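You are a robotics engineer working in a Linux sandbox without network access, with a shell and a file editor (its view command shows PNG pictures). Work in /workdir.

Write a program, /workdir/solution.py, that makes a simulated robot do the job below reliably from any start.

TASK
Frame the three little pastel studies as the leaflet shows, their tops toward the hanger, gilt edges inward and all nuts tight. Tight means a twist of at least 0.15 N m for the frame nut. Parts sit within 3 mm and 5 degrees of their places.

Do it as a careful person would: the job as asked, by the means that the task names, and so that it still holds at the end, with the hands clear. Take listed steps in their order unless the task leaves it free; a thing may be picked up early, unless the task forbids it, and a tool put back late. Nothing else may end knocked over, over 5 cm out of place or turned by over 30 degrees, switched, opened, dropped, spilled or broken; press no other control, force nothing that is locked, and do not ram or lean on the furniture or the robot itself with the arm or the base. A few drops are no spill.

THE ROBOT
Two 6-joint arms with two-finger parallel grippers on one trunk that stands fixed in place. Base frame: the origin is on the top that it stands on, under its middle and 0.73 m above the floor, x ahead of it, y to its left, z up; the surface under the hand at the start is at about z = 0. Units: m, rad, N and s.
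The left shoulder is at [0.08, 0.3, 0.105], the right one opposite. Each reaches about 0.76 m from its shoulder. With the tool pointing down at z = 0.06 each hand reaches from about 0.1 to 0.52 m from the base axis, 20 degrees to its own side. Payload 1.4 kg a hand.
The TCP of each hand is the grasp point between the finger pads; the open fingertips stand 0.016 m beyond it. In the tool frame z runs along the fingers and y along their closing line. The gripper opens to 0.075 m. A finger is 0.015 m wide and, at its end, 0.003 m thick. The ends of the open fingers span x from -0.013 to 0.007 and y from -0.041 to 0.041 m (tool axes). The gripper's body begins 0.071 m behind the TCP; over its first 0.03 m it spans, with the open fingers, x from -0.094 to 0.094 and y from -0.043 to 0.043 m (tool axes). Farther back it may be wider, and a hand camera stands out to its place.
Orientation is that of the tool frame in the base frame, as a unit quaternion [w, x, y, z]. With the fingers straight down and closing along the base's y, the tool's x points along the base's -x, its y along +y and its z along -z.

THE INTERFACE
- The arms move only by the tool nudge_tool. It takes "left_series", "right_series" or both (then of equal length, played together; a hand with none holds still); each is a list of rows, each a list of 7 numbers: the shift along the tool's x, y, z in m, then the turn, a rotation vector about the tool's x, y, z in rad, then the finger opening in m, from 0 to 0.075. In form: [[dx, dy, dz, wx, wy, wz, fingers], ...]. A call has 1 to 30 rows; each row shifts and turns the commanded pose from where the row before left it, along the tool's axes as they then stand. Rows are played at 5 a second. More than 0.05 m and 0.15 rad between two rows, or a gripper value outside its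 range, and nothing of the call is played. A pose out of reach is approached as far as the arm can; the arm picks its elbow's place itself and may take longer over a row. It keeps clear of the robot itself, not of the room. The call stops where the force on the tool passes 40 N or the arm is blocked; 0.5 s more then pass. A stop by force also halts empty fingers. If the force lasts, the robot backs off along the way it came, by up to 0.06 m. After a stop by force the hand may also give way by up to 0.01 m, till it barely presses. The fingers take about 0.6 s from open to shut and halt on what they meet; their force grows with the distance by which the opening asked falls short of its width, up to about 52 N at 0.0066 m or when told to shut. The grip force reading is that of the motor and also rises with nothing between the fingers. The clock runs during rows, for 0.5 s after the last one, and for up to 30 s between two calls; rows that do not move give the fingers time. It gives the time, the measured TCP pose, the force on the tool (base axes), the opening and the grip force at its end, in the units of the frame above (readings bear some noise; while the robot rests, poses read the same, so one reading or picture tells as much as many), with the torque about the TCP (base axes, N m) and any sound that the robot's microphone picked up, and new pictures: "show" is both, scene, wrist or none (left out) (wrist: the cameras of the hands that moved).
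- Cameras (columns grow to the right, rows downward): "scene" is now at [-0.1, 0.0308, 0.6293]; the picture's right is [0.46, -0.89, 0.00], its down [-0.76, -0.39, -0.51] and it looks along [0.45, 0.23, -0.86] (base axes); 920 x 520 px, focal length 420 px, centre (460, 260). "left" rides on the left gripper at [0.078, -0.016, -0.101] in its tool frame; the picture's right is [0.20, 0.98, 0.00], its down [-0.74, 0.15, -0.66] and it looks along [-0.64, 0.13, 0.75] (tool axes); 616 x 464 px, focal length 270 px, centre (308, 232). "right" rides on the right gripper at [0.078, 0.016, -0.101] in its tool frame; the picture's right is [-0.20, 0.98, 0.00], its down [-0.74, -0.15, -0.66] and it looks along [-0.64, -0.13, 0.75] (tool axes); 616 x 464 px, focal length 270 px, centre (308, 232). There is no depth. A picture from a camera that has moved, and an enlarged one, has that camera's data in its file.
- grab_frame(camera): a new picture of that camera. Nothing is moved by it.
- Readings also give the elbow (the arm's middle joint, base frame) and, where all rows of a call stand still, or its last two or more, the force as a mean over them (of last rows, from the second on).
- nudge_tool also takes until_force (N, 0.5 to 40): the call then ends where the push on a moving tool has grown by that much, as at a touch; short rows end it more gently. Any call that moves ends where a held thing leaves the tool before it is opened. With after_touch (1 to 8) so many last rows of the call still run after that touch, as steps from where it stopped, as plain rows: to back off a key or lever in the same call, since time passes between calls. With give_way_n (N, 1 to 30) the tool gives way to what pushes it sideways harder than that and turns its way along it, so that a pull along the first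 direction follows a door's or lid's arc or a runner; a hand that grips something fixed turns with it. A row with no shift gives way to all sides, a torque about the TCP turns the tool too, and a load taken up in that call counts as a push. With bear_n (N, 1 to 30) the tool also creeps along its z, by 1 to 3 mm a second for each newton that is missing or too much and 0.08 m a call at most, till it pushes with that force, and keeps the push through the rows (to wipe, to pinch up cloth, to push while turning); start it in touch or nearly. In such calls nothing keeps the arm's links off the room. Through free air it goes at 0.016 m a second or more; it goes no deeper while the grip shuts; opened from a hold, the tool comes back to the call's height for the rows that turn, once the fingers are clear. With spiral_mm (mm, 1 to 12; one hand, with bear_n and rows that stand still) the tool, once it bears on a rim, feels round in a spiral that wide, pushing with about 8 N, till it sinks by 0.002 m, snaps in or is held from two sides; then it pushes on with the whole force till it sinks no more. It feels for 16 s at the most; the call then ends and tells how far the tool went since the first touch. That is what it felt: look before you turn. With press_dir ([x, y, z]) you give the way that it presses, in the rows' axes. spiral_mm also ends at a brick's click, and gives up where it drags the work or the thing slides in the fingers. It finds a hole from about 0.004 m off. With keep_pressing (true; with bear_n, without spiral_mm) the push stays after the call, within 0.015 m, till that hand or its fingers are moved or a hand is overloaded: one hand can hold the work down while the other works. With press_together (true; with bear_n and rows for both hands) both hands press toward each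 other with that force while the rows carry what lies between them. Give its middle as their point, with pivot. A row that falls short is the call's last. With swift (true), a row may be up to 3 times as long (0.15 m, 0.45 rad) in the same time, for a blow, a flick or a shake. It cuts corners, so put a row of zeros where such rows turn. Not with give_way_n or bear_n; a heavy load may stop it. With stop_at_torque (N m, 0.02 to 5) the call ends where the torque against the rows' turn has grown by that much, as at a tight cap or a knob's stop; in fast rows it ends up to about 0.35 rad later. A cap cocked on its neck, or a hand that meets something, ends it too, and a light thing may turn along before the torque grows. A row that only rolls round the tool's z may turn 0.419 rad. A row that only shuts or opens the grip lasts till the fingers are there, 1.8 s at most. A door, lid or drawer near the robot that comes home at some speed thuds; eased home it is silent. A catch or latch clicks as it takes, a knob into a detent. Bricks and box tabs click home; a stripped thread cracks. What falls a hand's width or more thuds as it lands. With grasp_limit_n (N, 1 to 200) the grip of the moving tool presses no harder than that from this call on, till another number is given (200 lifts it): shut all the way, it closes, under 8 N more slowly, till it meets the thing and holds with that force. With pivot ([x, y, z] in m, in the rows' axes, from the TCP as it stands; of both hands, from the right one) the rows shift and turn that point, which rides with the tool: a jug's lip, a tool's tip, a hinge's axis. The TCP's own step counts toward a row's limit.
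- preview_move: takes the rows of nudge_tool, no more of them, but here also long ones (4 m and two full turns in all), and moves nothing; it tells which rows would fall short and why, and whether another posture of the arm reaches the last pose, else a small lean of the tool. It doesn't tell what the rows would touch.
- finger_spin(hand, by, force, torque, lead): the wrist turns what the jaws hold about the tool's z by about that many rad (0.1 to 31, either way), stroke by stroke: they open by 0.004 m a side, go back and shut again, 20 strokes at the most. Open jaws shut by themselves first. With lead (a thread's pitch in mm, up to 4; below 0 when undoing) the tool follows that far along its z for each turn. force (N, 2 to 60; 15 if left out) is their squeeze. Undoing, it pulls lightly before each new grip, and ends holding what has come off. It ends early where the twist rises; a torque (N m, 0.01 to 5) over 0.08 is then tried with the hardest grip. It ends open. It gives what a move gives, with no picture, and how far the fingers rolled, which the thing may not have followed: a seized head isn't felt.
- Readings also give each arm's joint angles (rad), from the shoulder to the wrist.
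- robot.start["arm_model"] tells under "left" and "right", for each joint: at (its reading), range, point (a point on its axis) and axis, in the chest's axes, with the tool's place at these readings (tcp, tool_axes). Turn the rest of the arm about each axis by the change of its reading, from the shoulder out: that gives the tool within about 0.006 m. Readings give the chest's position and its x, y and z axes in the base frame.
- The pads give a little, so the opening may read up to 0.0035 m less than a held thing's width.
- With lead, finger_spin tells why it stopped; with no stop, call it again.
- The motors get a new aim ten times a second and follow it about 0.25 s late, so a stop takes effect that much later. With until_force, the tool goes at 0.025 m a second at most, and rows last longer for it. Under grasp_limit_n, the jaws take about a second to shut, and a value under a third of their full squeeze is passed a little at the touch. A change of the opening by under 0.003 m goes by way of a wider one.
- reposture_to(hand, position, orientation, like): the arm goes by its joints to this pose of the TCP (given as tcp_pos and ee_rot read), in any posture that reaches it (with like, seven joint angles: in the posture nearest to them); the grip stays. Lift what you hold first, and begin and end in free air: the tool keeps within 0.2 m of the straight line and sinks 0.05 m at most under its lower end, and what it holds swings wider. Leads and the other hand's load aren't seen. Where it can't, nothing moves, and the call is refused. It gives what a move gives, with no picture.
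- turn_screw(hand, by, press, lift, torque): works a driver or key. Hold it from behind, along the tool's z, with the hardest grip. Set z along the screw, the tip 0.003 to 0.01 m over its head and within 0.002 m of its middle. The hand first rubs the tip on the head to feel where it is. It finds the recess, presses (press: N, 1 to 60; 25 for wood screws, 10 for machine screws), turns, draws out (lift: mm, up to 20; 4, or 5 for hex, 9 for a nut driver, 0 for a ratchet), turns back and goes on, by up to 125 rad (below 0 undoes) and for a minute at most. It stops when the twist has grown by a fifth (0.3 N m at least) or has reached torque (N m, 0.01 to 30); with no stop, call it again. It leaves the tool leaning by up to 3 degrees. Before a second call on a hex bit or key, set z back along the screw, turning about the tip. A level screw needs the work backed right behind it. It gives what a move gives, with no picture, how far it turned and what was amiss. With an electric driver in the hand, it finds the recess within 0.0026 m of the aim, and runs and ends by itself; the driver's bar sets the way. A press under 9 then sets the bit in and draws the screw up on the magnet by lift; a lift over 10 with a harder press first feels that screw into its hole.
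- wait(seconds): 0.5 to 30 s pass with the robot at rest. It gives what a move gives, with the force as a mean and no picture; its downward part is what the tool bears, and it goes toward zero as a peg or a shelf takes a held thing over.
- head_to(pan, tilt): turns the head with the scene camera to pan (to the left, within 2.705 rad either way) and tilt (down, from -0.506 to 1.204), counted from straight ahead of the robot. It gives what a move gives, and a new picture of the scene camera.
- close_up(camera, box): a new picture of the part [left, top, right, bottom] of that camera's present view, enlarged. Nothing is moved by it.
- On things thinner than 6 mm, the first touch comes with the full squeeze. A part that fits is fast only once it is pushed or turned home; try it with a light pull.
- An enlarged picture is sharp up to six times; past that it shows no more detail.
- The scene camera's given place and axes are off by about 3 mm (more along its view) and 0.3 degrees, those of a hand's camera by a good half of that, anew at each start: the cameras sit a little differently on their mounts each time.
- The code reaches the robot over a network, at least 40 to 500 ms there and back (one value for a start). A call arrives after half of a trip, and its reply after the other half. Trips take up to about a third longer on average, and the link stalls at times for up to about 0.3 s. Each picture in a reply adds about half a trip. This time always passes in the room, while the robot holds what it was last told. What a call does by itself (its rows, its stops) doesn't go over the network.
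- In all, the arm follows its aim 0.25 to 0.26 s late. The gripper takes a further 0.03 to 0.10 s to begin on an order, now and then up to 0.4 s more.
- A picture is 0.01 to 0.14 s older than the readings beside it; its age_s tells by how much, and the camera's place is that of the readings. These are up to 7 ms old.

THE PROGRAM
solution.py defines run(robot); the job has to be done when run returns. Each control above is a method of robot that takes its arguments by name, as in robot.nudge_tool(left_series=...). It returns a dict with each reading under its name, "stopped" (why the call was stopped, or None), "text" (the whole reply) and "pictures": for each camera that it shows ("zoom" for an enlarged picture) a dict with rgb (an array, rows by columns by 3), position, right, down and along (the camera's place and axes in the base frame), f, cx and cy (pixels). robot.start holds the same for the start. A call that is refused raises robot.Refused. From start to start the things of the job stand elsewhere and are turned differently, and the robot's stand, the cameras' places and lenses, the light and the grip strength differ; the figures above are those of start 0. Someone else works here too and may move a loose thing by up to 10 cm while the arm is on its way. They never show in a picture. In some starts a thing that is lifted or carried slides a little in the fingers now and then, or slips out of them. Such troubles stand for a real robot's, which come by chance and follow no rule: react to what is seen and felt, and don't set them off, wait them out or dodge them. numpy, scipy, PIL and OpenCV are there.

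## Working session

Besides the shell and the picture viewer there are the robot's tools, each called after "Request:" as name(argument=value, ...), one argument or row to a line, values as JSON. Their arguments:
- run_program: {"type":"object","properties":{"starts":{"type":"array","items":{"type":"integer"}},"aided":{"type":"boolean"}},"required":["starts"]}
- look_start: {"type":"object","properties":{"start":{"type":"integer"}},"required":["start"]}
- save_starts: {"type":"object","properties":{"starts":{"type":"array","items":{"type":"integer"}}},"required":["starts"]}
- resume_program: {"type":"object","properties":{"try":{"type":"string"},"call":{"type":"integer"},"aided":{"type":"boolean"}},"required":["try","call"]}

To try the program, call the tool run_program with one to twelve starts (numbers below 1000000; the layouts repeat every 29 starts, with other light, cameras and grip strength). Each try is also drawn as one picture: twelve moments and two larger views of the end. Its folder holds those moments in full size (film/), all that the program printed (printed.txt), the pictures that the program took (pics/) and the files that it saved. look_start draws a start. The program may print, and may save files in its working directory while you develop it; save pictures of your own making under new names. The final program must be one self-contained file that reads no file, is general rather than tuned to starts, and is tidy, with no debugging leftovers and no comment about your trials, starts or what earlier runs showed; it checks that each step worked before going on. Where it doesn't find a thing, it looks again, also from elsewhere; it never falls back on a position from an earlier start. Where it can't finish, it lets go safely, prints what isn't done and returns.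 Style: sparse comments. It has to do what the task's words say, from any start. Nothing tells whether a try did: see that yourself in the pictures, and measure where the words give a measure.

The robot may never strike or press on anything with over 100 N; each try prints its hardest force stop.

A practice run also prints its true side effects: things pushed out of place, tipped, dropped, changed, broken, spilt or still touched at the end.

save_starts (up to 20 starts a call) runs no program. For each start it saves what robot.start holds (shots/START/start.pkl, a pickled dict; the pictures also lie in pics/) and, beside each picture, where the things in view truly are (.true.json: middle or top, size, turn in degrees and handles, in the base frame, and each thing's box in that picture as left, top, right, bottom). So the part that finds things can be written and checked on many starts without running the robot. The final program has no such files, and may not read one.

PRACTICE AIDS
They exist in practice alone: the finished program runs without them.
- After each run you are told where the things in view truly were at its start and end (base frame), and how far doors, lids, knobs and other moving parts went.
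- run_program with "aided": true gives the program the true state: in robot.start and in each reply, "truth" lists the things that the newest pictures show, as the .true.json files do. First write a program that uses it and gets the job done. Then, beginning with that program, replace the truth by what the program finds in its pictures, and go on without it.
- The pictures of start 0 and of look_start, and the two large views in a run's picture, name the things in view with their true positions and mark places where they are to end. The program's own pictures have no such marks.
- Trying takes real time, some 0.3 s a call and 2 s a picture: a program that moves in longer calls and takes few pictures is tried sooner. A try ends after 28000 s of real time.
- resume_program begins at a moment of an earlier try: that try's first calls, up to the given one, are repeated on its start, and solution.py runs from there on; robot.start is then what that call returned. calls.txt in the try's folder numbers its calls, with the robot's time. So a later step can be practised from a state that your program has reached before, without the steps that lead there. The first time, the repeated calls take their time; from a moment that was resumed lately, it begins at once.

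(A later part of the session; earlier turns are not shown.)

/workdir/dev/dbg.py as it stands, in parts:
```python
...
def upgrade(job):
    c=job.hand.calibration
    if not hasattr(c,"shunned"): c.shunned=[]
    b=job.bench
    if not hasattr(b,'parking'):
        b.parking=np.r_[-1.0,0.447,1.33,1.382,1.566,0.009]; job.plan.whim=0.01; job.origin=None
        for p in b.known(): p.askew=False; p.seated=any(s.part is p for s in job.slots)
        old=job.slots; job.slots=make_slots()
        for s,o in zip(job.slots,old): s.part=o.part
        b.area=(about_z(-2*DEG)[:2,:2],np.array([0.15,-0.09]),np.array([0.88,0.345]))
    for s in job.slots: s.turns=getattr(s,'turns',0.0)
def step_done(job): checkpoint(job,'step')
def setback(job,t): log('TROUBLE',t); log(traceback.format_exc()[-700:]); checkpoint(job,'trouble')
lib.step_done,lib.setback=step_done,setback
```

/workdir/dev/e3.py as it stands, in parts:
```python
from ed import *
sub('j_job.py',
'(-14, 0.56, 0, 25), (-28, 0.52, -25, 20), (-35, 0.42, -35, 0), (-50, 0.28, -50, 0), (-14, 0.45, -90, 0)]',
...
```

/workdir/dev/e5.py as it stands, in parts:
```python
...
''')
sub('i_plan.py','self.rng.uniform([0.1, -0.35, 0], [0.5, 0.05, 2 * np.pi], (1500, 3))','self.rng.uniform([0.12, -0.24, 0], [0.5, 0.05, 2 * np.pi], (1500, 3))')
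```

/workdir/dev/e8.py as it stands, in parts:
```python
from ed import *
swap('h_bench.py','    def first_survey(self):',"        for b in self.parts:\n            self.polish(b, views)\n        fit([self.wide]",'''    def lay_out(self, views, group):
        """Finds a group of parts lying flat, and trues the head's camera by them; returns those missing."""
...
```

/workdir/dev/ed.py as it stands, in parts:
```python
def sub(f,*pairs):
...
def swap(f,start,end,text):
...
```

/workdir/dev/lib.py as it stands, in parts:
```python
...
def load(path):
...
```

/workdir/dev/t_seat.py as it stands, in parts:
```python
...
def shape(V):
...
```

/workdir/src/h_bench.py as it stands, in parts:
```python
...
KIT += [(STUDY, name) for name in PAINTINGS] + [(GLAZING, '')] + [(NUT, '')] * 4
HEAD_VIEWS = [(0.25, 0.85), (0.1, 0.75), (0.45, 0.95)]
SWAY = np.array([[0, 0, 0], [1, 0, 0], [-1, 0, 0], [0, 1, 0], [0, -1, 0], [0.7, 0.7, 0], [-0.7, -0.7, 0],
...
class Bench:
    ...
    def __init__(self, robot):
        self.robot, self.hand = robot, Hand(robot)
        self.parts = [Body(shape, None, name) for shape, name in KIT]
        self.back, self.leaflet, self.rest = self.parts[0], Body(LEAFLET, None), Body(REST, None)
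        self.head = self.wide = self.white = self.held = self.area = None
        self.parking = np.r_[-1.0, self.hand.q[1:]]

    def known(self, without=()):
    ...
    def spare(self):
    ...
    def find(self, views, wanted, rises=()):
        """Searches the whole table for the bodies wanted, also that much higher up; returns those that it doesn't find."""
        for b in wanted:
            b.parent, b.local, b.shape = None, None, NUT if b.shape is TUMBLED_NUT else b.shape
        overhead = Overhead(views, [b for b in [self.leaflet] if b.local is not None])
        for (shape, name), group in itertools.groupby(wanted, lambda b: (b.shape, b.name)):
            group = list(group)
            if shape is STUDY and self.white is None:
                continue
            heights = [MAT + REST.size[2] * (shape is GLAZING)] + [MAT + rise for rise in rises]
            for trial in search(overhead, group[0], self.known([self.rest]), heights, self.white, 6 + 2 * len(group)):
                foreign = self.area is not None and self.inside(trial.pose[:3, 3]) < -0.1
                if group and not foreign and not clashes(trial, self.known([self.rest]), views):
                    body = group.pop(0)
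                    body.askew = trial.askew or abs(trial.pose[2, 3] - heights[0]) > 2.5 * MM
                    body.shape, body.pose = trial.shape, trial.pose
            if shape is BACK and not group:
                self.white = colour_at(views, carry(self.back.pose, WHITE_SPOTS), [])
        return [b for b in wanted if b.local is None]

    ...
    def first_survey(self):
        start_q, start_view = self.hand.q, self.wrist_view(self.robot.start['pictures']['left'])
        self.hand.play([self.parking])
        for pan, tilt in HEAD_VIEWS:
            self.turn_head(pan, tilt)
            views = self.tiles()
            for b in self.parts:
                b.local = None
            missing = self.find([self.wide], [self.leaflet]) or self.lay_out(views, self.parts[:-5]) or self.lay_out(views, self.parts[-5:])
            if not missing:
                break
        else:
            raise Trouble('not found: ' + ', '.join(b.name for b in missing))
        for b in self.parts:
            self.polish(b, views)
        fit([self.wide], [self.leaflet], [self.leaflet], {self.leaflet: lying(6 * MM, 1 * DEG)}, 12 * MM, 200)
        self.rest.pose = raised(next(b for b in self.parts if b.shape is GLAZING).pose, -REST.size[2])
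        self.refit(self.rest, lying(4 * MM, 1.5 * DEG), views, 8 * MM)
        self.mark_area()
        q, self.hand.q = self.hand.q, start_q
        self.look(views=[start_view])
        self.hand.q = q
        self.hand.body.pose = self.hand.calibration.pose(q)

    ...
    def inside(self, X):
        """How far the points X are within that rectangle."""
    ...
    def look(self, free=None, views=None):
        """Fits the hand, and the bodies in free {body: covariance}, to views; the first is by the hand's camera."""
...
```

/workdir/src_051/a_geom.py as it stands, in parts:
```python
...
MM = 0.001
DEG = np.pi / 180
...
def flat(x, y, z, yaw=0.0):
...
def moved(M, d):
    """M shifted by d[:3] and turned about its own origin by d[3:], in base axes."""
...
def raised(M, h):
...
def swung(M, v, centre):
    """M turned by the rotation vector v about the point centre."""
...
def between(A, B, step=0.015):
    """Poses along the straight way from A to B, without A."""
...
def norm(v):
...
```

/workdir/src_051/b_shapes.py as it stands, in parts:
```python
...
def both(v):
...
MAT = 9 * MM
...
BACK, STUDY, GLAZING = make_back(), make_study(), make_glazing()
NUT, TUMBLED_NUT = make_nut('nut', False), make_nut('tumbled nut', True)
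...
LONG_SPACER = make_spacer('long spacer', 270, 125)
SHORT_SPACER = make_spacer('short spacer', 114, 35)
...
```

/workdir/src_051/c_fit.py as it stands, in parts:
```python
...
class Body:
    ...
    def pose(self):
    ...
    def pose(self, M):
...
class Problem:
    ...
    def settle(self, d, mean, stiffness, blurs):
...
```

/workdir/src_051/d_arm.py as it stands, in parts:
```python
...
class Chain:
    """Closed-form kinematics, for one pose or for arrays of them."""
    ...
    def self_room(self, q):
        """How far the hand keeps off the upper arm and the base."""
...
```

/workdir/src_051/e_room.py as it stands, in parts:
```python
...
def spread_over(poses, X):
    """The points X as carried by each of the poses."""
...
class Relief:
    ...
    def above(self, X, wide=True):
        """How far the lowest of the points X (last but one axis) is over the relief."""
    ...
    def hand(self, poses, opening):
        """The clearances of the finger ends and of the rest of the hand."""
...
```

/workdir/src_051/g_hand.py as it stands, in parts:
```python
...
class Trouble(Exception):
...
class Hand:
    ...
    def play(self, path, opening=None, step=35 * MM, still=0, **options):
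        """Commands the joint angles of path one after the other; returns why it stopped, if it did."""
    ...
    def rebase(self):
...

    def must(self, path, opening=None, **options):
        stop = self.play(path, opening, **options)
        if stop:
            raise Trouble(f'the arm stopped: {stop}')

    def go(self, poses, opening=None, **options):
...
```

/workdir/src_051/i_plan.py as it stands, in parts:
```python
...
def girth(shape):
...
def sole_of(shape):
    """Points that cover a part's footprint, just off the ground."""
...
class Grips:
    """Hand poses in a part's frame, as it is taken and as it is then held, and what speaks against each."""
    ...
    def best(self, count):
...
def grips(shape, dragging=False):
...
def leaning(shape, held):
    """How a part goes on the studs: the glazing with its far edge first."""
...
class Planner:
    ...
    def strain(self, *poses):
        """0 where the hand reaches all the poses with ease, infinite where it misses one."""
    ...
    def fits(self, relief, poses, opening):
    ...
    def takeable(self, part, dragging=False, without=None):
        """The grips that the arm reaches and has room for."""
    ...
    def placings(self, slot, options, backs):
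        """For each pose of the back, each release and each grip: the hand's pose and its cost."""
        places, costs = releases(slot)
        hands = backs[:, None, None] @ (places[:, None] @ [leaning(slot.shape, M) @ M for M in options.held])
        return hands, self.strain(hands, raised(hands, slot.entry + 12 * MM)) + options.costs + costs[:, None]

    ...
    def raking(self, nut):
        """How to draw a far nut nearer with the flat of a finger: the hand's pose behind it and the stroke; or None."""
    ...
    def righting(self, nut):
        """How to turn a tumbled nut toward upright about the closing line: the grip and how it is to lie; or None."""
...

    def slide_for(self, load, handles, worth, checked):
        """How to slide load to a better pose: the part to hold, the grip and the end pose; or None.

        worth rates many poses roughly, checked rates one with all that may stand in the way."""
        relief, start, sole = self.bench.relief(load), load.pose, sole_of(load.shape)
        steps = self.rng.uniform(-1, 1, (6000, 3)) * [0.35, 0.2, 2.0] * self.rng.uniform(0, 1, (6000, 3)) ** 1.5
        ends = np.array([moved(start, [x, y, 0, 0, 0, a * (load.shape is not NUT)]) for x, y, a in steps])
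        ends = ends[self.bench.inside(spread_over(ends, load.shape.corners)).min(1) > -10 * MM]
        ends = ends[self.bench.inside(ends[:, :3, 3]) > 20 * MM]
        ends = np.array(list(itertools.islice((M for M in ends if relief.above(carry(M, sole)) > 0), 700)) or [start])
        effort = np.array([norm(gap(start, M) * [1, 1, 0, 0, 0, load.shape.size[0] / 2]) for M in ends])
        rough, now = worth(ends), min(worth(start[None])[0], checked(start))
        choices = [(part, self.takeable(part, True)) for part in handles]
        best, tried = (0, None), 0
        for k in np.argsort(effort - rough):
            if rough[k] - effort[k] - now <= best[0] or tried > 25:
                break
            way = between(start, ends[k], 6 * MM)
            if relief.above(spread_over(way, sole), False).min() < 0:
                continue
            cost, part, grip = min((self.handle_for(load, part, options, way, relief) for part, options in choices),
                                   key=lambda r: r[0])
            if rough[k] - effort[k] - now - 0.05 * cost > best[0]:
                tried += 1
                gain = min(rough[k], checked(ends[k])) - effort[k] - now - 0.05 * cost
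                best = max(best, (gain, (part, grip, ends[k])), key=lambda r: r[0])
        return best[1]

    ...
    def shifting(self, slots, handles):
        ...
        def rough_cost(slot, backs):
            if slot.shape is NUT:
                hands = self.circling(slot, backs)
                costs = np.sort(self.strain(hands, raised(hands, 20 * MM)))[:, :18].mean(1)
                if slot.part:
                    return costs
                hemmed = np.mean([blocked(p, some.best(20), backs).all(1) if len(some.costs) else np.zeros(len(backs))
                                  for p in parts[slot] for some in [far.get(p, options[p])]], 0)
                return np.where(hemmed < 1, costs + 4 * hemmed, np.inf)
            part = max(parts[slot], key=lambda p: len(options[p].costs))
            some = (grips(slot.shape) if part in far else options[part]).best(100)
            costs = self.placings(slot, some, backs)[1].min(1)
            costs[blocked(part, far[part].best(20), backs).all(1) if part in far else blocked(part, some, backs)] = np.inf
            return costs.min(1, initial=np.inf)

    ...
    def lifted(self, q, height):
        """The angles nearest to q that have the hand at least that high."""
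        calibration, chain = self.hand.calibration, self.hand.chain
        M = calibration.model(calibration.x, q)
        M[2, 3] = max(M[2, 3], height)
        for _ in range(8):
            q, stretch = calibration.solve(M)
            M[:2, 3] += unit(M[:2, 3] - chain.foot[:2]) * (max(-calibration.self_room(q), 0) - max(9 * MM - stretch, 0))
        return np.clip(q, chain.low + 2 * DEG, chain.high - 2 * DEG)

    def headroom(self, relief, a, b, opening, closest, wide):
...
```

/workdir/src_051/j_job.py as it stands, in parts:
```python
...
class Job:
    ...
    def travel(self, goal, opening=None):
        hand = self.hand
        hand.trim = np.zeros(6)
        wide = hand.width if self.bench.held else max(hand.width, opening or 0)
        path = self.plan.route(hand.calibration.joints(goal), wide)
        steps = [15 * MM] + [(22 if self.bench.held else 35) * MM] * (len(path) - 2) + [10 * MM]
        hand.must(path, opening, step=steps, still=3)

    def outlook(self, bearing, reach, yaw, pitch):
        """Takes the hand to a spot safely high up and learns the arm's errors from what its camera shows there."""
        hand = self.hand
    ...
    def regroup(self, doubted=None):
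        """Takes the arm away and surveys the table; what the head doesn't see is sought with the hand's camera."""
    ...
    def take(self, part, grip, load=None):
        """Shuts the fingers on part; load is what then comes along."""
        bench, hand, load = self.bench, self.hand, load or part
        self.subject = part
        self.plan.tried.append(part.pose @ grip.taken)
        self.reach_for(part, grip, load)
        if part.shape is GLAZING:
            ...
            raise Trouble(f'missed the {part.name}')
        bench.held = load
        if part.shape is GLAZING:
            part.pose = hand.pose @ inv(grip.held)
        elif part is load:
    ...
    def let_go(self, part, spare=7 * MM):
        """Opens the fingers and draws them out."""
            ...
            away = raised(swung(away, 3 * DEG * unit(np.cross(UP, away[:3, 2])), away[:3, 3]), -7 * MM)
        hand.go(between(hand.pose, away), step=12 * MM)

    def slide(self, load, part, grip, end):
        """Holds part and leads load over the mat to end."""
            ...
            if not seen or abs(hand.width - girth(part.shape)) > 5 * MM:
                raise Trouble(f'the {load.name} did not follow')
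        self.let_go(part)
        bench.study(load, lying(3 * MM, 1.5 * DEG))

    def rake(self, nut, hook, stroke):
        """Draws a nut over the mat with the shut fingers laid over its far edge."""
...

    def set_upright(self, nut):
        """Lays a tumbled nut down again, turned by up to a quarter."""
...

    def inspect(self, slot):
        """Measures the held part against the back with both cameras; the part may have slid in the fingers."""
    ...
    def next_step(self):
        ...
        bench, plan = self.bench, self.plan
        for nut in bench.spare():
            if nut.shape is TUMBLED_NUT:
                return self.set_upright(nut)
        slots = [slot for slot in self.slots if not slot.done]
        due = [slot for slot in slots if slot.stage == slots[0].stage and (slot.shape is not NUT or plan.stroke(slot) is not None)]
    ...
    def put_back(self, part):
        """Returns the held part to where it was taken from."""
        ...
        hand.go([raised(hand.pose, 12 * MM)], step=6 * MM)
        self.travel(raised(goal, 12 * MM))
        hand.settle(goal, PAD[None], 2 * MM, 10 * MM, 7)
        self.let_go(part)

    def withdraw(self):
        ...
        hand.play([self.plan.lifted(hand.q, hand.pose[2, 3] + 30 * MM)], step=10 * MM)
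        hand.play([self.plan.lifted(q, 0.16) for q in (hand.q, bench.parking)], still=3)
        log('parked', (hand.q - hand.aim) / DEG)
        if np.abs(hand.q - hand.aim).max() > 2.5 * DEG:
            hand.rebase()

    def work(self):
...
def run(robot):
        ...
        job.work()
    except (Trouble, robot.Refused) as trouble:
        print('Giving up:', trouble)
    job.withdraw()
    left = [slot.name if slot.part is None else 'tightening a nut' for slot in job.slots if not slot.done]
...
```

```bash
cd /workdir; cat src/b_shapes.py
```

```text
# ---------------------------------------------------------------- shapes of the parts

BRIGHT = np.array([0.33, 0.34, 0.33])
YELLOW = np.array([0.55, 0.3, -0.85])
ANY = np.zeros(3)


class Solid:
    """A convex lump, for sight lines and clearances."""

    def __init__(self, corners):
        self.corners = np.array(corners, float)
        planes = ConvexHull(self.corners).equations
        self.planes = planes[np.unique(planes.round(5), axis=0, return_index=True)[1]]

    def hides(self, eye, X, slack=-0.3 * MM):
        n, d = self.planes[:, :3], self.planes[:, 3] - slack
        a, b = eye @ n.T + d, X @ n.T + d
        t = a / np.where(np.abs(a - b) < 1e-12, 1e-12, a - b)
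        enter = np.where((a > 0) & (b <= 0), t, 0).max(1)
        leave = np.where((a <= 0) & (b > 0), t, 1).min(1)
        return (enter < leave) & ~((a > 0) & (b > 0)).any(1)

    def distance(self, X):
        return (X @ self.planes[:, :3].T + self.planes[:, 3]).max(-1)


def block(x, y, z):
    return Solid([[a * MM, b * MM, c * MM] for a in x for b in y for c in z])


def post(x, y, r, z, sides=8):
    return Solid([[(x + r * np.cos(a)) * MM, (y + r * np.sin(a)) * MM, c * MM]
                  for a in np.arange(sides) * 2 * np.pi / sides for c in z])


class Shape:
    """Solids and edge samples in mm; the origin is the middle of the underside."""

    def __init__(self, name, length, width, height):
        self.name = name
        self.size = np.array([length, width, height]) * MM
        self.solids, self.rows, self.holes = [], [], np.zeros((0, 3))

    def sample(self, p, along, inward, colour, span, faces=(0, 0, 0, 0, 0, 0), weight=1.0, flank=0.0):
        self.rows.append(np.r_[np.array(p) * MM, along, inward, colour, faces, span * MM, weight, flank * MM])

    def line(self, a, b, inward, colour, **more):
        a, b = np.array(a, float), np.array(b, float)
        n = max(2, int(norm(b - a) / (3 if norm(b - a) < 40 else 5)))
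        for k in range(n):
            self.sample(a + (b - a) * (k + 1) / (n + 1), unit(b - a), inward, colour, norm(b - a) / n, **more)

    def rectangle(self, x, y, z, colour, **more):
        for k, s in enumerate((1, -1)):
            self.line([x[0], y[k], z], [x[1], y[k], z], [0, s, 0], colour, **more)
            self.line([x[k], y[0], z], [x[k], y[1], z], [s, 0, 0], colour, **more)

    def circle(self, x, y, z, r, colour, face=0, n=16, **more):
        for a in np.arange(n) * 2 * np.pi / n:
            out = np.array([np.cos(a), np.sin(a), 0])
            faces = np.r_[out, UP * face] if face else np.zeros(6)
            self.sample([x, y, z] + r * out, np.cross(UP, out), -out - UP * face, colour,
                        2 * np.pi * r / n, faces=faces, **more)

    def outline(self, x, y, z, colour, skip=None, **more):
        """The edges of a block, counted only where they bound its silhouette."""
        span, axes = np.array([x, y, z], float), np.eye(3)
        for k in range(3):
            i, j = (k + 1) % 3, (k + 2) % 3
            for u in (0, 1):
                for v in (0, 1):
                    a, b = np.zeros(3), np.zeros(3)
                    a[k], b[k] = span[k]
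                    a[i] = b[i] = span[i, u]
                    a[j] = b[j] = span[j, v]
                    if skip is None or not skip(*(a + b) / 2):
                        n1, n2 = axes[i] * (2 * u - 1), axes[j] * (2 * v - 1)
                        self.line(a, b, -n1 - n2, colour, faces=np.r_[n1, n2], **more)

    def rod(self, x, y, r, z, colour=ANY, **more):
        """An upright cylinder, whose two flanks move with the viewer."""
        for flank in both(r):
            self.line([x, y, z[0]], [x, y, z[1]], [0, 0, 0], colour, flank=flank, **more)

    def bore(self, places, z, r=3.2):
        self.holes = np.array([[x, y, 0] for x, y in places]) * MM
        for x, y in places:
            self.circle(x, y, z, r, -BRIGHT, weight=2.0)

    def done(self):
        rows = np.array(self.rows)
        self.p, self.along, self.inward, self.colour, self.n1, self.n2 = np.split(rows[:, :18], 6, axis=1)
        self.span, self.weight, self.flank = rows[:, 18:].T
        self.corners = np.vstack([s.corners for s in self.solids]) if self.solids else self.p
        return self


def both(v):
    return -v, v


MAT = 9 * MM
BOARD, POCKET_DEPTH, STUD_TOP, THREAD_END, PIN_TOP = 12, 3, 60, 41, 26
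STUDS = [(x, y) for x in both(125) for y in both(68)]
PINS = [(x, y) for x in both(125) for y in both(35)]
HANGER = np.array([0, -90, 4]) * MM
POCKETS = {'pear': -74, 'birch': 0, 'hill': 74}


def make_back():
    s = Shape('back', 270, 156, BOARD)
    s.solids = [block(both(135), both(78), (0, BOARD - POCKET_DEPTH))]
    s.solids += [post(x, y, 2.4, (BOARD, STUD_TOP), 6) for x, y in STUDS]
    s.solids += [post(x, y, 2.4, (BOARD, PIN_TOP), 6) for x, y in PINS]
    s.solids += [post(0, -90, 12, (0, 6))]
    s.circle(0, -90, 4, 12, YELLOW)
    for x, y in STUDS:
        s.rod(x, y, 2.5, (BOARD + 2, STUD_TOP - 2))
    s.rectangle(both(135), both(78), BOARD, BRIGHT)
    for x in POCKETS.values():
        s.rectangle((x - 26.7, x + 26.7), both(43.2), BOARD, -BRIGHT, weight=0.7)
    return s.done()


def make_study():
    s = Shape('study', 52, 85, 15)
    s.solids = [block(both(26), both(42.5), (0, 15))]
    s.rectangle(both(26), both(42.5), 15, ANY)
    s.outline(both(26), both(42.5), (0, 15), ANY, skip=lambda x, y, z: z > 14, weight=0.7)
    return s.done()


def make_spacer(name, length, hole):
    s = Shape(name, length, 20, 18)
    s.solids = [block(both(length / 2), both(10), (0, 18))]
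    s.rectangle(both(length / 2), both(10), 18, BRIGHT)
    s.bore([(x, 0) for x in both(hole)], 18)
    return s.done()


def make_moulding(name, length, hole, lap):
    """lap is the height range of the halved ends; the gilt strip lies toward +y."""
    s = Shape(name, length, 28, 14)
    mid = length / 2 - 29
    s.solids = [block(both(mid), both(14), (0, 14)), block(both(length / 2), both(14), lap)]
    s.outline(both(mid), both(14), (0, 14), -BRIGHT, skip=lambda x, y, z: abs(x) > 1 or y > 0 and z > 13)
    for ends in ((-length / 2, -mid), (mid, length / 2)):
        s.outline(ends, both(14), lap, -BRIGHT, skip=lambda x, y, z: abs(x) < mid + 1)
    s.outline(both(mid), (9, 14.2), (11.2, 14), YELLOW, skip=lambda x, y, z: y < 14 or abs(x) > 1, weight=1.5)
    s.line([-mid, 8.7, 14], [mid, 8.7, 14], [0, 1, 0], YELLOW, weight=1.5)
    for x in both(mid):
        s.line([x, 9, 14], [x, 14, 14], [-np.sign(x), 0, 0], YELLOW, weight=1.5)
    s.bore([(x, 0) for x in both(hole)], lap[1])
    return s.done()


def make_glazing():
    s = Shape('glazing', 270, 156, 3)
    s.solids = [block(both(135), both(78), (0, 3))]
    for x, y in STUDS:
        s.circle(x, y, 3, 6, BRIGHT, n=24, weight=2.0)
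    s.bore(STUDS, 3)
    return s.done()


def make_nut(name, underside):
    s = Shape(name, 24, 24, 14)
    s.solids = [post(0, 0, 11.3, (5, 13.4), 12), post(0, 0, 7, (0, 5))]
    s.circle(0, 0, 13.1, 11.4, YELLOW, face=1, n=32)
    s.circle(0, 0, 4.9, 11.4, YELLOW, face=-1, n=32)
    s.bore([(0, 0)], 13.6, 2.8)
    if not underside:
        s.rod(0, 0, 11.3, (4, 14))
    else:
        s.rod(0, 0, 11.6, (4, 14), YELLOW, weight=4.0)
        s.rod(0, 0, 7.1, (-1, 5), YELLOW, weight=2.0)
        s.circle(0, 0, -0.2, 7, ANY, n=24)
        s.bore([(0, 0)], -0.2, 2.8)
    return s.done()


def make_leaflet():
    """The origin is the middle of the foot; the sheet leans back toward -y."""
    s = Shape('leaflet', 420, 152, 263)
    s.solids = [Solid([[x * MM, y * MM, z * MM] for x in both(210) for y, z in ((0, 0), (-152, 0), (-152, 263))])]
    s.line([-210, 0, 0], [210, 0, 0], [0, -0.5, 0.87], BRIGHT, weight=0.3)
    s.line([-210, -152, 263], [210, -152, 263], [0, 0.5, -0.87], BRIGHT, weight=0.3)
    for x in both(210):
        s.line([x, 0, 0], [x, -152, 263], [-np.sign(x), 0, 0], BRIGHT, weight=0.3)
    return s.done()


def make_rest():
    s = Shape('rest', 160, 70, 26)
    for x, y, z in (((-80, -60), both(35), (0, 26)), ((60, 80), both(35), (0, 26)), (both(60), both(15), (0, 12))):
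        s.solids.append(block(x, y, z))
        s.outline(x, y, z, YELLOW, skip=lambda x, y, z: abs(x) == 60 and z < 20, weight=0.6)
    return s.done()


def make_finger_outline():
    """The edges of the open fingers that the hand's camera sees, in the tool's frame."""
    s = Shape('fingers', 0, 0, 0)
    for chain in ([[5.9, 40.4, 14.2], [7.2, 44.5, -13.6], [5.0, 62.8, -51.3], [-0.7, 67.4, -61.2]],
                  [[5.8, 37.9, 16.4], [-6.5, 37.2, 13.9], [-49.7, 39.6, -34.4]]):
        for side in both(1):
            for a, b in zip(chain, chain[1:]):
                s.line(np.multiply(a, [1, side, 1]), np.multiply(b, [1, side, 1]), [0, 0, 0], ANY)
    return s.done()


BACK, STUDY, GLAZING = make_back(), make_study(), make_glazing()
NUT, TUMBLED_NUT = make_nut('nut', False), make_nut('tumbled nut', True)
LEAFLET, REST = make_leaflet(), make_rest()
LONG_SPACER = make_spacer('long spacer', 270, 125)
SHORT_SPACER = make_spacer('short spacer', 114, 35)
LONG_MOULDING = make_moulding('long moulding', 278, 125, (0, 7))
SHORT_MOULDING = make_moulding('short moulding', 164, 68, (7, 14))

PALM = block((-84, -4), both(45), (-92, -66))
LENS = Solid([np.array([0.085, -0.0175, -0.109]) + 0.016 * (a * np.array([0.2, 0.98, 0])
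              + b * np.array([-0.74, 0.15, -0.66]) + 0.6 * c * np.array([-0.64, 0.13, 0.75]))
              for a in both(1) for b in both(1) for c in both(1)])
STRUT = Solid([[x * MM, (y + dy) * MM, (z + dz) * MM] for x, y, z in ((-20, 0, -135), (82, -17, -120))
               for dy in both(7) for dz in both(7)])
WRIST = post(-44, 0, 36, (-200, -92))


def fingers(opening):
    """Two wedges, their webs and their slides, in the tool's frame."""
    h = opening / MM / 2
    root = [(-50, 0, -35), (-50, 17, -35), (-50, 26, -50), (-50, 0, -66), (-50, 26, -66)]
    wedge = root + [(6, 0, 17), (-3, 0, 17), (6, 3, 17), (-3, 3, 17), (9, 0, -66), (9, 26, -50), (9, 26, -66)]
    web = root + [(-92, y, z) for y in (0, 26) for z in (-56, -66)]
    solids = [Solid([[x * MM, s * (h + y) * MM, z * MM] for x, y, z in lump]) for lump in (wedge, web) for s in both(1)]
    return solids + [block((-44, 9), (h - 38, h + 26), (-76, -63)), block((-92, -40), (-h - 26, 38 - h), (-76, -63))]
```

```bash
cd /workdir; cat /tmp/t46.py; cat dev/off.py; grep -h "^grip .*spacer" runs/0[45]*/log.txt | awk '{printf "%.1f\n",$4*1000}' | sort -n | uniq -c | tr '\n' ';'; python3 - <<'E'
import sys; sys.path.insert(0,'/workdir/dev')
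import os; os.chdir('/tmp')
from lib import *
import pickle
s=pickle.load(open('/workdir/shots/0/start.pkl','rb')); c=Chain(s)
for q in ([-57,20,75,70,90,0],[-57,18,72,72,90,0],[-57,15,80,70,90,0],[-57,25.6,76.2,79.2,90,0]):
    q=np.array(q)*DEG; print(q/DEG, c.pose(q)[:3,3], c.self_room(q))
E
```

```text
import sys; sys.path.insert(0,'/workdir/dev')
from off import *
j=restore('/workdir/runs/049_start46/ck_634.pkl'); b=j.bench; z=zooms('049_start46')
views=[View(load(z[k]),b.head) for k in (637,638,639)]
nut=b.held; nut.attach(None); nut.local=None; b.held=None
t=time.process_time()
ov=Overhead(views,[b.leaflet])
for tr in search(ov,nut,b.known([b.rest]),MAT+np.array([0,10,20,33,47])*MM,b.white,8): print(tr.shape.name,fmt(tr.pose),'%.2f %d %.2f'%(tr.support,tr.seen,conviction(tr)))
print(time.process_time()-t)
print(b.find(views,[nut],np.array([10,20,33,47])*MM),nut.shape.name,fmt(nut.pose))
ims=[]
for v in views[:2]:
    c=(v.project(nut.pose[:3,3])*8).astype(int); im=np.pad(draw(v,[nut],b.known(),8),((200,200),(200,200),(0,0)))
    ims.append(im[c[1]:c[1]+400,c[0]:c[0]+400])
save(np.hstack(ims))
from lib import *
import lib
lib.log=print
SHAPES={s.name:s for s in (TUMBLED_NUT,BACK,STUDY,GLAZING,NUT,LEAFLET,REST,LONG_SPACER,SHORT_SPACER,LONG_MOULDING,SHORT_MOULDING)}
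def restore(path):
    class U(pickle.Unpickler):
        def persistent_load(s,i): return None if i=='robot' else SHAPES[i]
    job=U(open(path,'rb')).load(); c=job.hand.calibration
    if not hasattr(c,"shunned"): c.shunned=[]
    return job
def zooms(run):
    run='/workdir/runs/'+run
    idx=[int(l.split()[0]) for l in open(run+'/calls.txt') if 'close_up' in l]
    return dict(zip(idx,sorted(glob.glob(run+'/pics/*_zoom.png'),key=lambda f:int(f.split('/')[-1].split('_')[0]))))
      6 17.2;      2 18.7;      2 18.8;     30 18.9;     60 19.0;     17 19.1;     27 19.2;      9 19.3;     15 19.4;     10 19.5;      2 19.6;[-57.  20.  75.  70.  90.   0.] [0.2668 0.6182 0.1482] 0.12628661391128584
[-57.  18.  72.  72.  90.   0.] [0.2666 0.6179 0.1741] 0.1228646271478391
[-57.  15.  80.  70.  90.   0.] [0.2548 0.5997 0.1551] 0.12011810344049231
[-57.   25.6  76.2  79.2  90.    0. ] [0.2443 0.5835 0.1124] 0.09618429411768806
```

```bash
cd /workdir; cat src/e_room.py; sed -n 1,223p src/c_fit.py | grep -n "def \|class " ; grep -n "def " src/a_geom.py
```

```text
# ---------------------------------------------------------------- clearances

def skin(solids, step):
    """Points spread over the faces of the solids."""
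    points = []
    for solid in solids:
        for a, b, c in solid.corners[ConvexHull(solid.corners).simplices]:
            n = int(max(norm(b - a), norm(c - a), norm(c - b)) / step * 1.5) + 1
            points += [a + ((b - a) * i + (c - a) * j) / n for i in range(n + 1) for j in range(n + 1 - i)]
    points = np.vstack([s.corners for s in solids] + [points])
    corners = sum(len(s.corners) for s in solids)
    first = np.unique(np.rint(points / step), axis=0, return_index=True)[1]
    return points[np.union1d(first, np.arange(corners))]


@functools.lru_cache(None)
def hand_skin(opening_mm):
    """The finger ends, and the rest of the hand."""
    wedges = skin(fingers(opening_mm * MM)[:2], 5 * MM)
    near = wedges[:, 2] > -15 * MM
    return wedges[near], np.vstack([wedges[~near][::2], skin(fingers(opening_mm * MM)[2:] + [PALM, LENS, STRUT, WRIST], 12 * MM)])


@functools.lru_cache(None)
def part_skin(shape):
    return skin(shape.solids, 8 * MM)


def spread_over(poses, X):
    """The points X as carried by each of the poses."""
    return X @ np.swapaxes(poses[..., :3, :3], -1, -2) + poses[..., None, :3, 3]


class Relief:
    """The height of everything on the table, widened by a small and by a large margin."""
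    CELL, CORNER, SIZE = 2 * MM, np.array([-0.15, -0.35]), (620, 520)

    def __init__(self, bodies, foot=None):
        top = np.full(self.SIZE, MAT, np.float32)
        for b in bodies:
            for solid in b.shape.solids:
                self.stamp(top, b.pose, solid)
        if foot is not None:
            self.stamp(top, flat(*foot[:2], 0), post(0, 0, 42, (0, 100), 12))
        disc = lambda n: cv2.getStructuringElement(cv2.MORPH_ELLIPSE, (n, n))
        self.fine, self.wide = cv2.dilate(top, disc(3)), cv2.dilate(top, disc(9))

    def stamp(self, top, pose, solid):
        corners = carry(pose, solid.corners)
        cells = np.rint((corners[:, :2] - self.CORNER) / self.CELL).astype(np.int32)
        low, high = np.maximum(cells.min(0), 0), np.minimum(cells.max(0) + 1, self.SIZE)
        if (high <= low).any():
            return
        mask = np.zeros(high - low, np.uint8)
        cv2.fillConvexPoly(mask, cv2.convexHull(np.ascontiguousarray((cells - low)[:, ::-1], np.int32)), 1)
        x, y = np.meshgrid(*(np.arange(low[k], high[k]) * self.CELL + self.CORNER[k] for k in (0, 1)), indexing='ij')
        height = np.full(mask.shape, corners[:, 2].max())
        for n, d in zip(solid.planes[:, :3] @ pose[:3, :3].T, solid.planes[:, 3]):
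            if n[2] > 0.3:
                height = np.minimum(height, (n @ pose[:3, 3] - d - n[0] * x - n[1] * y) / n[2])
        area = top[low[0]:high[0], low[1]:high[1]]
        np.maximum(area, height * mask, out=area, casting='unsafe')

    def above(self, X, wide=True):
        """How far the lowest of the points X (last but one axis) is over the relief."""
        cells = np.clip(((X[..., :2] - self.CORNER) / self.CELL + 0.5).astype(int), 0, np.array(self.SIZE) - 1)
        return (X[..., 2] - (self.wide if wide else self.fine)[cells[..., 0], cells[..., 1]]).min(-1)

    def hand(self, poses, opening):
        """The clearances of the finger ends and of the rest of the hand."""
        tips, rest = hand_skin(int(round(opening / MM)))
        return self.above(spread_over(poses, tips), False), self.above(spread_over(poses, rest))
3:class Body:
6:    def __init__(self, shape, pose, name=''):
13:    def pose(self):
17:    def pose(self, M):
20:    def attach(self, parent):
25:    def rides(self, other):
29:class View:
32:    def __init__(self, picture, mount, offset=np.eye(4), blockers=()):
39:    def pose(self):
42:    def project(self, X):
46:    def inside(self, X, border=2):
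50:    def colours(self, uv):
56:    def clear(self, X, bodies):
70:def camera_pose(picture):
74:def edge_evidence(view, body, bodies, reach):
118:class Problem:
121:    def __init__(self, views, fitted, bodies, free, reach):
138:    def match(self, d, blur):
146:    def settle(self, d, mean, stiffness, blurs):
157:    def candidates(self, mean, spread, blur, tries, rng):
173:def fit(views, fitted, bodies, priors, reach, tries=0):
206:def agreement(bodies):
212:def lying(shift, yaw, lift=0.01 * MM, lean=0.005 * DEG):
216:def loose(shift, angle):
220:def in_axes(M, cov):
19:def turn(v):
23:def turn_of(R):
27:def about_z(a):
31:def frame(R=None, p=None):
40:def inv(M):
44:def carry(M, X):
48:def square(R):
53:def flat(x, y, z, yaw=0.0):
57:def yaw_of(M):
61:def lean_of(M):
65:def wrap(a):
69:def moved(M, d):
75:def gap(A, B):
80:def raised(M, h):
86:def swung(M, v, centre):
92:def between(A, B, step=0.015):
99:def norm(v):
103:def unit(v):
```

```bash
cd /workdir/dev; cat > /tmp/e1.py <<'E'
import sys; sys.path.insert(0,'/workdir/dev')
from ed import *
sub('h_bench.py',"        self.parking = np.r_[-1.0, self.hand.q[1:]]\n","",
 "self.hand.play([self.parking])","self.hand.play([PARKING])",
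 "HEAD_VIEWS = [","PARKING = np.array([-57, 18, 72, 72, 90, 0]) * DEG\nHEAD_VIEWS = [",
 "            b.parent, b.local, b.shape = None, None, NUT if b.shape is TUMBLED_NUT else b.shape\n",
 "            b.parent, b.local, b.sideways, b.shape = None, None, False, NUT if b.shape is TUMBLED_NUT else b.shape\n")
sub('j_job.py',"""        hand.play([self.plan.lifted(q, 0.16) for q in (hand.q, bench.parking)], still=3)
        log('parked', (hand.q - hand.aim) / DEG)
        if np.abs(hand.q - hand.aim).max() > 2.5 * DEG:
            hand.rebase()
""","""        hand.play([self.plan.lifted(hand.q, 0.16), PARKING], still=3)
        log('parked', (hand.q - hand.aim) / DEG)
        hand.resync(1.5 * DEG)
""",
"""        hand.must(path, opening, step=steps, still=3)
""","""        hand.must(path, opening, step=steps, still=3)
        if hand.resync(3 * DEG):
            hand.must(path[-1:], step=10 * MM, still=3)
""",
"""                raise Trouble(f'the {load.name} did not follow')
        self.let_go(part)
""","""                raise Trouble(f'the {load.name} did not follow')
        hand.must([hand.q], step=4 * MM)
        self.let_go(part)
""",
"""        bench.held = load
        if part.shape is GLAZING:
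""","""        if part.shape in SPACERS and not (part.sideways or part.seated) and hand.width < part.shape.size[2]:
            part.sideways = True
            raise Trouble(f'the {part.name} lies on its side')
        bench.held = load
        if part.shape is GLAZING:
""",
"""        hand.go(between(hand.pose, away), step=12 * MM)

    def slide""","""        elif part.sideways:
            away[2, 3] = hand.pose[2, 3]
        hand.go(between(hand.pose, away), step=12 * MM)

    def slide""",
"""        for nut in bench.spare():
            if nut.shape is TUMBLED_NUT:
                return self.set_upright(nut)
""","""        for part in bench.spare():
            if part.shape is TUMBLED_NUT or part.sideways:
                return self.set_upright(part)
""",
"""        self.travel(raised(goal, 12 * MM))
        hand.settle(goal""","""        self.travel(raised(goal, 12 * MM))
        self.bench.look()
        hand.settle(goal""",
"    except (Trouble, robot.Refused) as trouble:\n        print('Giving up:', trouble)\n","    except Exception as trouble:\n        print('Giving up:', trouble)\n        setback(job, trouble)\n")
swap('j_job.py',"    def set_upright(self, nut):","    def inspect(",'''    def set_upright(self, part):
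        """Lays a tumbled nut or spacer down again, turned by up to a quarter."""
        way = self.plan.rolling(part) if part.sideways else self.plan.righting(part)
        if not way:
            far = not part.sideways and norm(part.pose[:3, 3] - self.hand.chain.foot) > 0.42
            way = far and self.plan.raking(part)
            if not way:
                raise Trouble(f'no way to set the {part.name} upright')
            return self.rake(part, *way)
        log('PLAN right', fmt(part.pose), fmt(part.pose @ way[0].taken), fmt(way[1]), fmt(way[1] @ way[0].taken))
        self.take(part, way[0])
        self.origin = way[1]
        self.put_back(part)
        part.local = None
        self.regroup()

''')
sub('g_hand.py',"""    def must(self, path""",'''    def resync(self, tolerance):
        """In free air the arm is where the robot has it commanded; tells whether that was not the aim."""
        off = np.abs(self.q - self.aim).max() > tolerance
        if off:
            log('RESYNC', (self.q - self.aim) / DEG)
            self.rebase()
        return off

    def must(self, path''')
sub('b_shapes.py',"LONG_MOULDING = make","SPACERS = LONG_SPACER, SHORT_SPACER\nLONG_MOULDING = make")
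sub('i_plan.py',"        return np.clip(q, chain.low + 2 * DEG, chain.high - 2 * DEG)\n",
"""        offsets = calibration.x[:6]
        return np.clip(q, chain.low + 2 * DEG - np.minimum(offsets, 0), chain.high - 2 * DEG - np.maximum(offsets, 0))
""",
"""        hands = backs[:, None, None] @ (places[:, None] @ [leaning(slot.shape, M) @ M for M in options.held])
""","""        held = np.reshape([leaning(slot.shape, M) @ M for M in options.held], (-1, 4, 4))
        hands = backs[:, None, None] @ (places[:, None] @ held)
""",
"""            some = (grips(slot.shape) if part in far else options[part]).best(100)
""","""            some = (grips(slot.shape) if part in far else options[part]).best(100)
            if not len(some.costs):
                return np.zeros(len(backs))
""",
"""    def slide_for(self""",'''    def rolling(self, bar):
        """How to tip a spacer over from its side: a grip on its upper half and how it is to be let go; or None."""
        options, relief = self.takeable(bar).best(30), self.bench.relief(bar)
        holds = raised(options.taken, 7 * MM)
        spots = np.array([flat(*self.hand.chain.foot[:2] + [x, y], MAT, yaw)
                          for x, y, yaw in self.rng.uniform([0.15, -0.4, 0], [0.65, 0.05, 2 * np.pi], (6000, 3))])
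        spots = spots[self.bench.inside(spread_over(spots, bar.shape.corners)).min(1) > -15 * MM]
        ends = []
        for side in both(1):
            edge = np.array([0, side * girth(bar.shape) / 2, 0])
            free = relief.above(spread_over(spots, sole_of(bar.shape) + 1.5 * edge)) > 0
            ends += list(raised(spots[free][:200] @ swung(np.eye(4), [-side * 56 * DEG, 0, 0], edge), 1 * MM))
        hands = np.reshape(ends, (-1, 1, 4, 4)) @ holds
        costs = self.strain(hands, raised(hands, 30 * MM)) + options.costs
        order = np.argsort(costs + self.whim * self.rng.random(costs.shape), axis=None)[:min(1500, np.isfinite(costs).sum())]
        for e, g in zip(*np.unravel_index(order, costs.shape)):
            drawn = moved(hands[e, g], hands[e, g, :3, 2] * [-32 * MM, -32 * MM, 0])
            if self.fits(relief, np.array([hands[e, g], drawn]), girth(bar.shape) + 3 * MM).all():
                return Grips(holds[g], holds[g], 0), ends[e]

    def slide_for(self''')
E
python3 /tmp/e1.py; sed -n 1,28p ../src/c_fit.py; sed -n 60,104p ../src/a_geom.py; cd ..; ls runs/051_start76 | head -30 | tr '\n' ' '; grep -n "^61[0-9]\|^62[0-9]" runs/051_start76/calls.txt | cut -c1-100; ls runs/051_start76/pics | tail -8
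```

```text
# ---------------------------------------------------------------- fitting shapes to pictures

class Body:
    """A thing's pose, kept relative to the parent that it rides on, if any."""

    def __init__(self, shape, pose, name=''):
        self.shape, self.local, self.parent = shape, pose, None
        self.name = name or (shape.name if shape else '')
        self.support, self.seen = 0.0, 0.0
        self.seated = self.askew = False

    @property
    def pose(self):
        return self.local if self.parent is None else self.parent.pose @ self.local

    @pose.setter
    def pose(self, M):
        self.local = M if self.parent is None else inv(self.parent.pose) @ M

    def attach(self, parent):
        pose = self.pose
        self.parent = parent
        self.pose = pose

    def rides(self, other):
        return self is other or self.parent is not None and self.parent.rides(other)



def lean_of(M):
    return np.arccos(np.clip(M[2, 2], -1, 1))


def wrap(a):
    return (a + np.pi) % (2 * np.pi) - np.pi


def moved(M, d):
    """M shifted by d[:3] and turned about its own origin by d[3:], in base axes."""
    d = np.asarray(d, float)
    return frame(turn(d[3:]) @ M[:3, :3] if len(d) > 3 else M[:3, :3], M[:3, 3] + d[:3])


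def gap(A, B):
    """The d for which moved(A, d) is B."""
    return np.r_[B[:3, 3] - A[:3, 3], turn_of(B[:3, :3] @ A[:3, :3].T)]


def raised(M, h):
    M = np.array(M)
    M[..., 2, 3] += h
    return M


def swung(M, v, centre):
    """M turned by the rotation vector v about the point centre."""
    R = turn(v)
    return frame(R, centre - R @ centre) @ M


def between(A, B, step=0.015):
    """Poses along the straight way from A to B, without A."""
    d = gap(A, B)
    count = int(max(norm(d[:3]), norm(d[3:]) * 0.15) / step) + 1
    return np.array([moved(A, d * (k + 1) / count) for k in range(count)])


def norm(v):
    return np.linalg.norm(v, axis=-1)


def unit(v):
    return v / np.maximum(norm(v), 1e-12)[..., None]
calls.txt ck_042.pkl ck_068.pkl ck_096.pkl ck_122.pkl ck_144.pkl ck_192.pkl ck_213.pkl ck_231.pkl ck_246.pkl ck_258.pkl ck_279.pkl ck_291.pkl ck_303.pkl ck_315.pkl ck_327.pkl ck_339.pkl ck_351.pkl ck_364.pkl ck_376.pkl ck_389.pkl ck_402.pkl ck_415.pkl ck_427.pkl ck_447.pkl ck_510.pkl ck_544.pkl ck_568.pkl ck_595.pkl ck_612.pkl 610:610 754.6 s nudge_tool
611:611 755.7 s nudge_tool
612:612 761.3 s nudge_tool
613:613 762.8 s nudge_tool
614:614 767.9 s nudge_tool
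615:615 768.0 s close_up
616:616 768.3 s close_up
617:617 768.5 s close_up
647_zoom.json
647_zoom.png
662_zoom.json
662_zoom.png
663_zoom.json
663_zoom.png
664_zoom.json
664_zoom.png
```

```bash
cd /workdir/dev; sed -i 's/self.seated = self.askew = False/self.seated = self.askew = self.sideways = False/' ../src/c_fit.py; python3 - <<'E'
import re
s=open('dbg.py').read()
s=s.replace("    for s in job.slots: s.turns=getattr(s,'turns',0.0)\n","    for s in job.slots: s.turns=getattr(s,'turns',0.0)\n    for p in b.parts+[b.leaflet,b.rest]: p.sideways=getattr(p,'sideways',False)\n    job.subject=getattr(job,'subject',None); job.plan.tried=getattr(job.plan,'tried',[])\n")
s=s.replace("if not hasattr(b,'parking'):","if not hasattr(job.plan,'whim'):")
open('dbg.py','w').write(s)
s=open('off.py').read()
s=s.replace("    return job\n","    for p in job.bench.parts: p.sideways=getattr(p,'sideways',False)\n    return job\n")
open('off.py','w').write(s)
E
cd ..; ls runs/051_start76/pics | tail -12 | tr '\n' ' '; python3 dev/mont.py 051_start76 2 900 662 663 664 647; sed -n 1160,1175p runs/051_start76/log.txt | cut -c1-200;  grep -n "glazing" runs/051_start76/log.txt | tail -12 | cut -c1-220
```

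```text
643_zoom.json 643_zoom.png 646_left.json 646_left.png 647_zoom.json 647_zoom.png 662_zoom.json 662_zoom.png 663_zoom.json 663_zoom.png 664_zoom.json 664_zoom.png    #612 nudge_tool stopped= stopped in row 24 (left hand): the held thing left the tool; the commanded pose is now the measured one stopped in row 24 (left hand): the held thing left the tool; the com
TROUBLE the arm stopped: stopped in row 24 (left hand): the held thing left the tool; the commanded pose is now the measured one
n self.place(slot, part, grip, place)
           ~~~~~~~~~~^^^^^^^^^^^^^^^^^^^^^^^^^
  File "/workdir/src/j_job.py", line 354, in place
    self.travel(self.hand_for(place, slot.entry + (16 if part.shape is NUT else 12) * MM))
    ~~~~~~~~~~~^^^^^^^^^^^^^^^^^^^^^^^^^^^^^^^^^^^^^^^^^^^^^^^^^^^^^^^^^^^^^^^^^^^^^^^^^^^
  File "/workdir/src/j_job.py", line 23, in travel
    hand.must(path, opening, step=steps, still=3)
    ~~~~~~~~~^^^^^^^^^^^^^^^^^^^^^^^^^^^^^^^^^^^^
  File "/workdir/src/g_hand.py", line 149, in must
    raise Trouble(f'the arm stopped: {stop}')
lib.Trouble: the arm stopped: stopped in row 24 (left hand): the held thing left the tool; the commanded pose is now the measured one

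CHECKPOINT 612 trouble t=761 pics 261 cpu 182 wall 1752
parked [ 0.2845 -0.2015 -0.3519  0.4786 -0.1162  0.4669]
1150:PLAN place glazing 1.4011111111111114 [-0.2 75.6 6.0 | yaw 160.92 lean 124.39] [0.0 -0.2 34.7 | yaw 0.00 lean 4.00]
1155:      glazing moved [-0.1 -0.2 -0.0 | 0.00 -0.00 0.09] sd [0.8 0.5 0.0 | 0.00 0.00 0.35] [745.9 44.2 35.0 | yaw 90.67 lean 0.00]
1156:around glazing [0.4 -0.4 0.7 | 0.06 0.13 0.09]
1159:grip glazing 0.0026 [8.8 -0.0 37.4 | -0.35 20.79 0.03]
```

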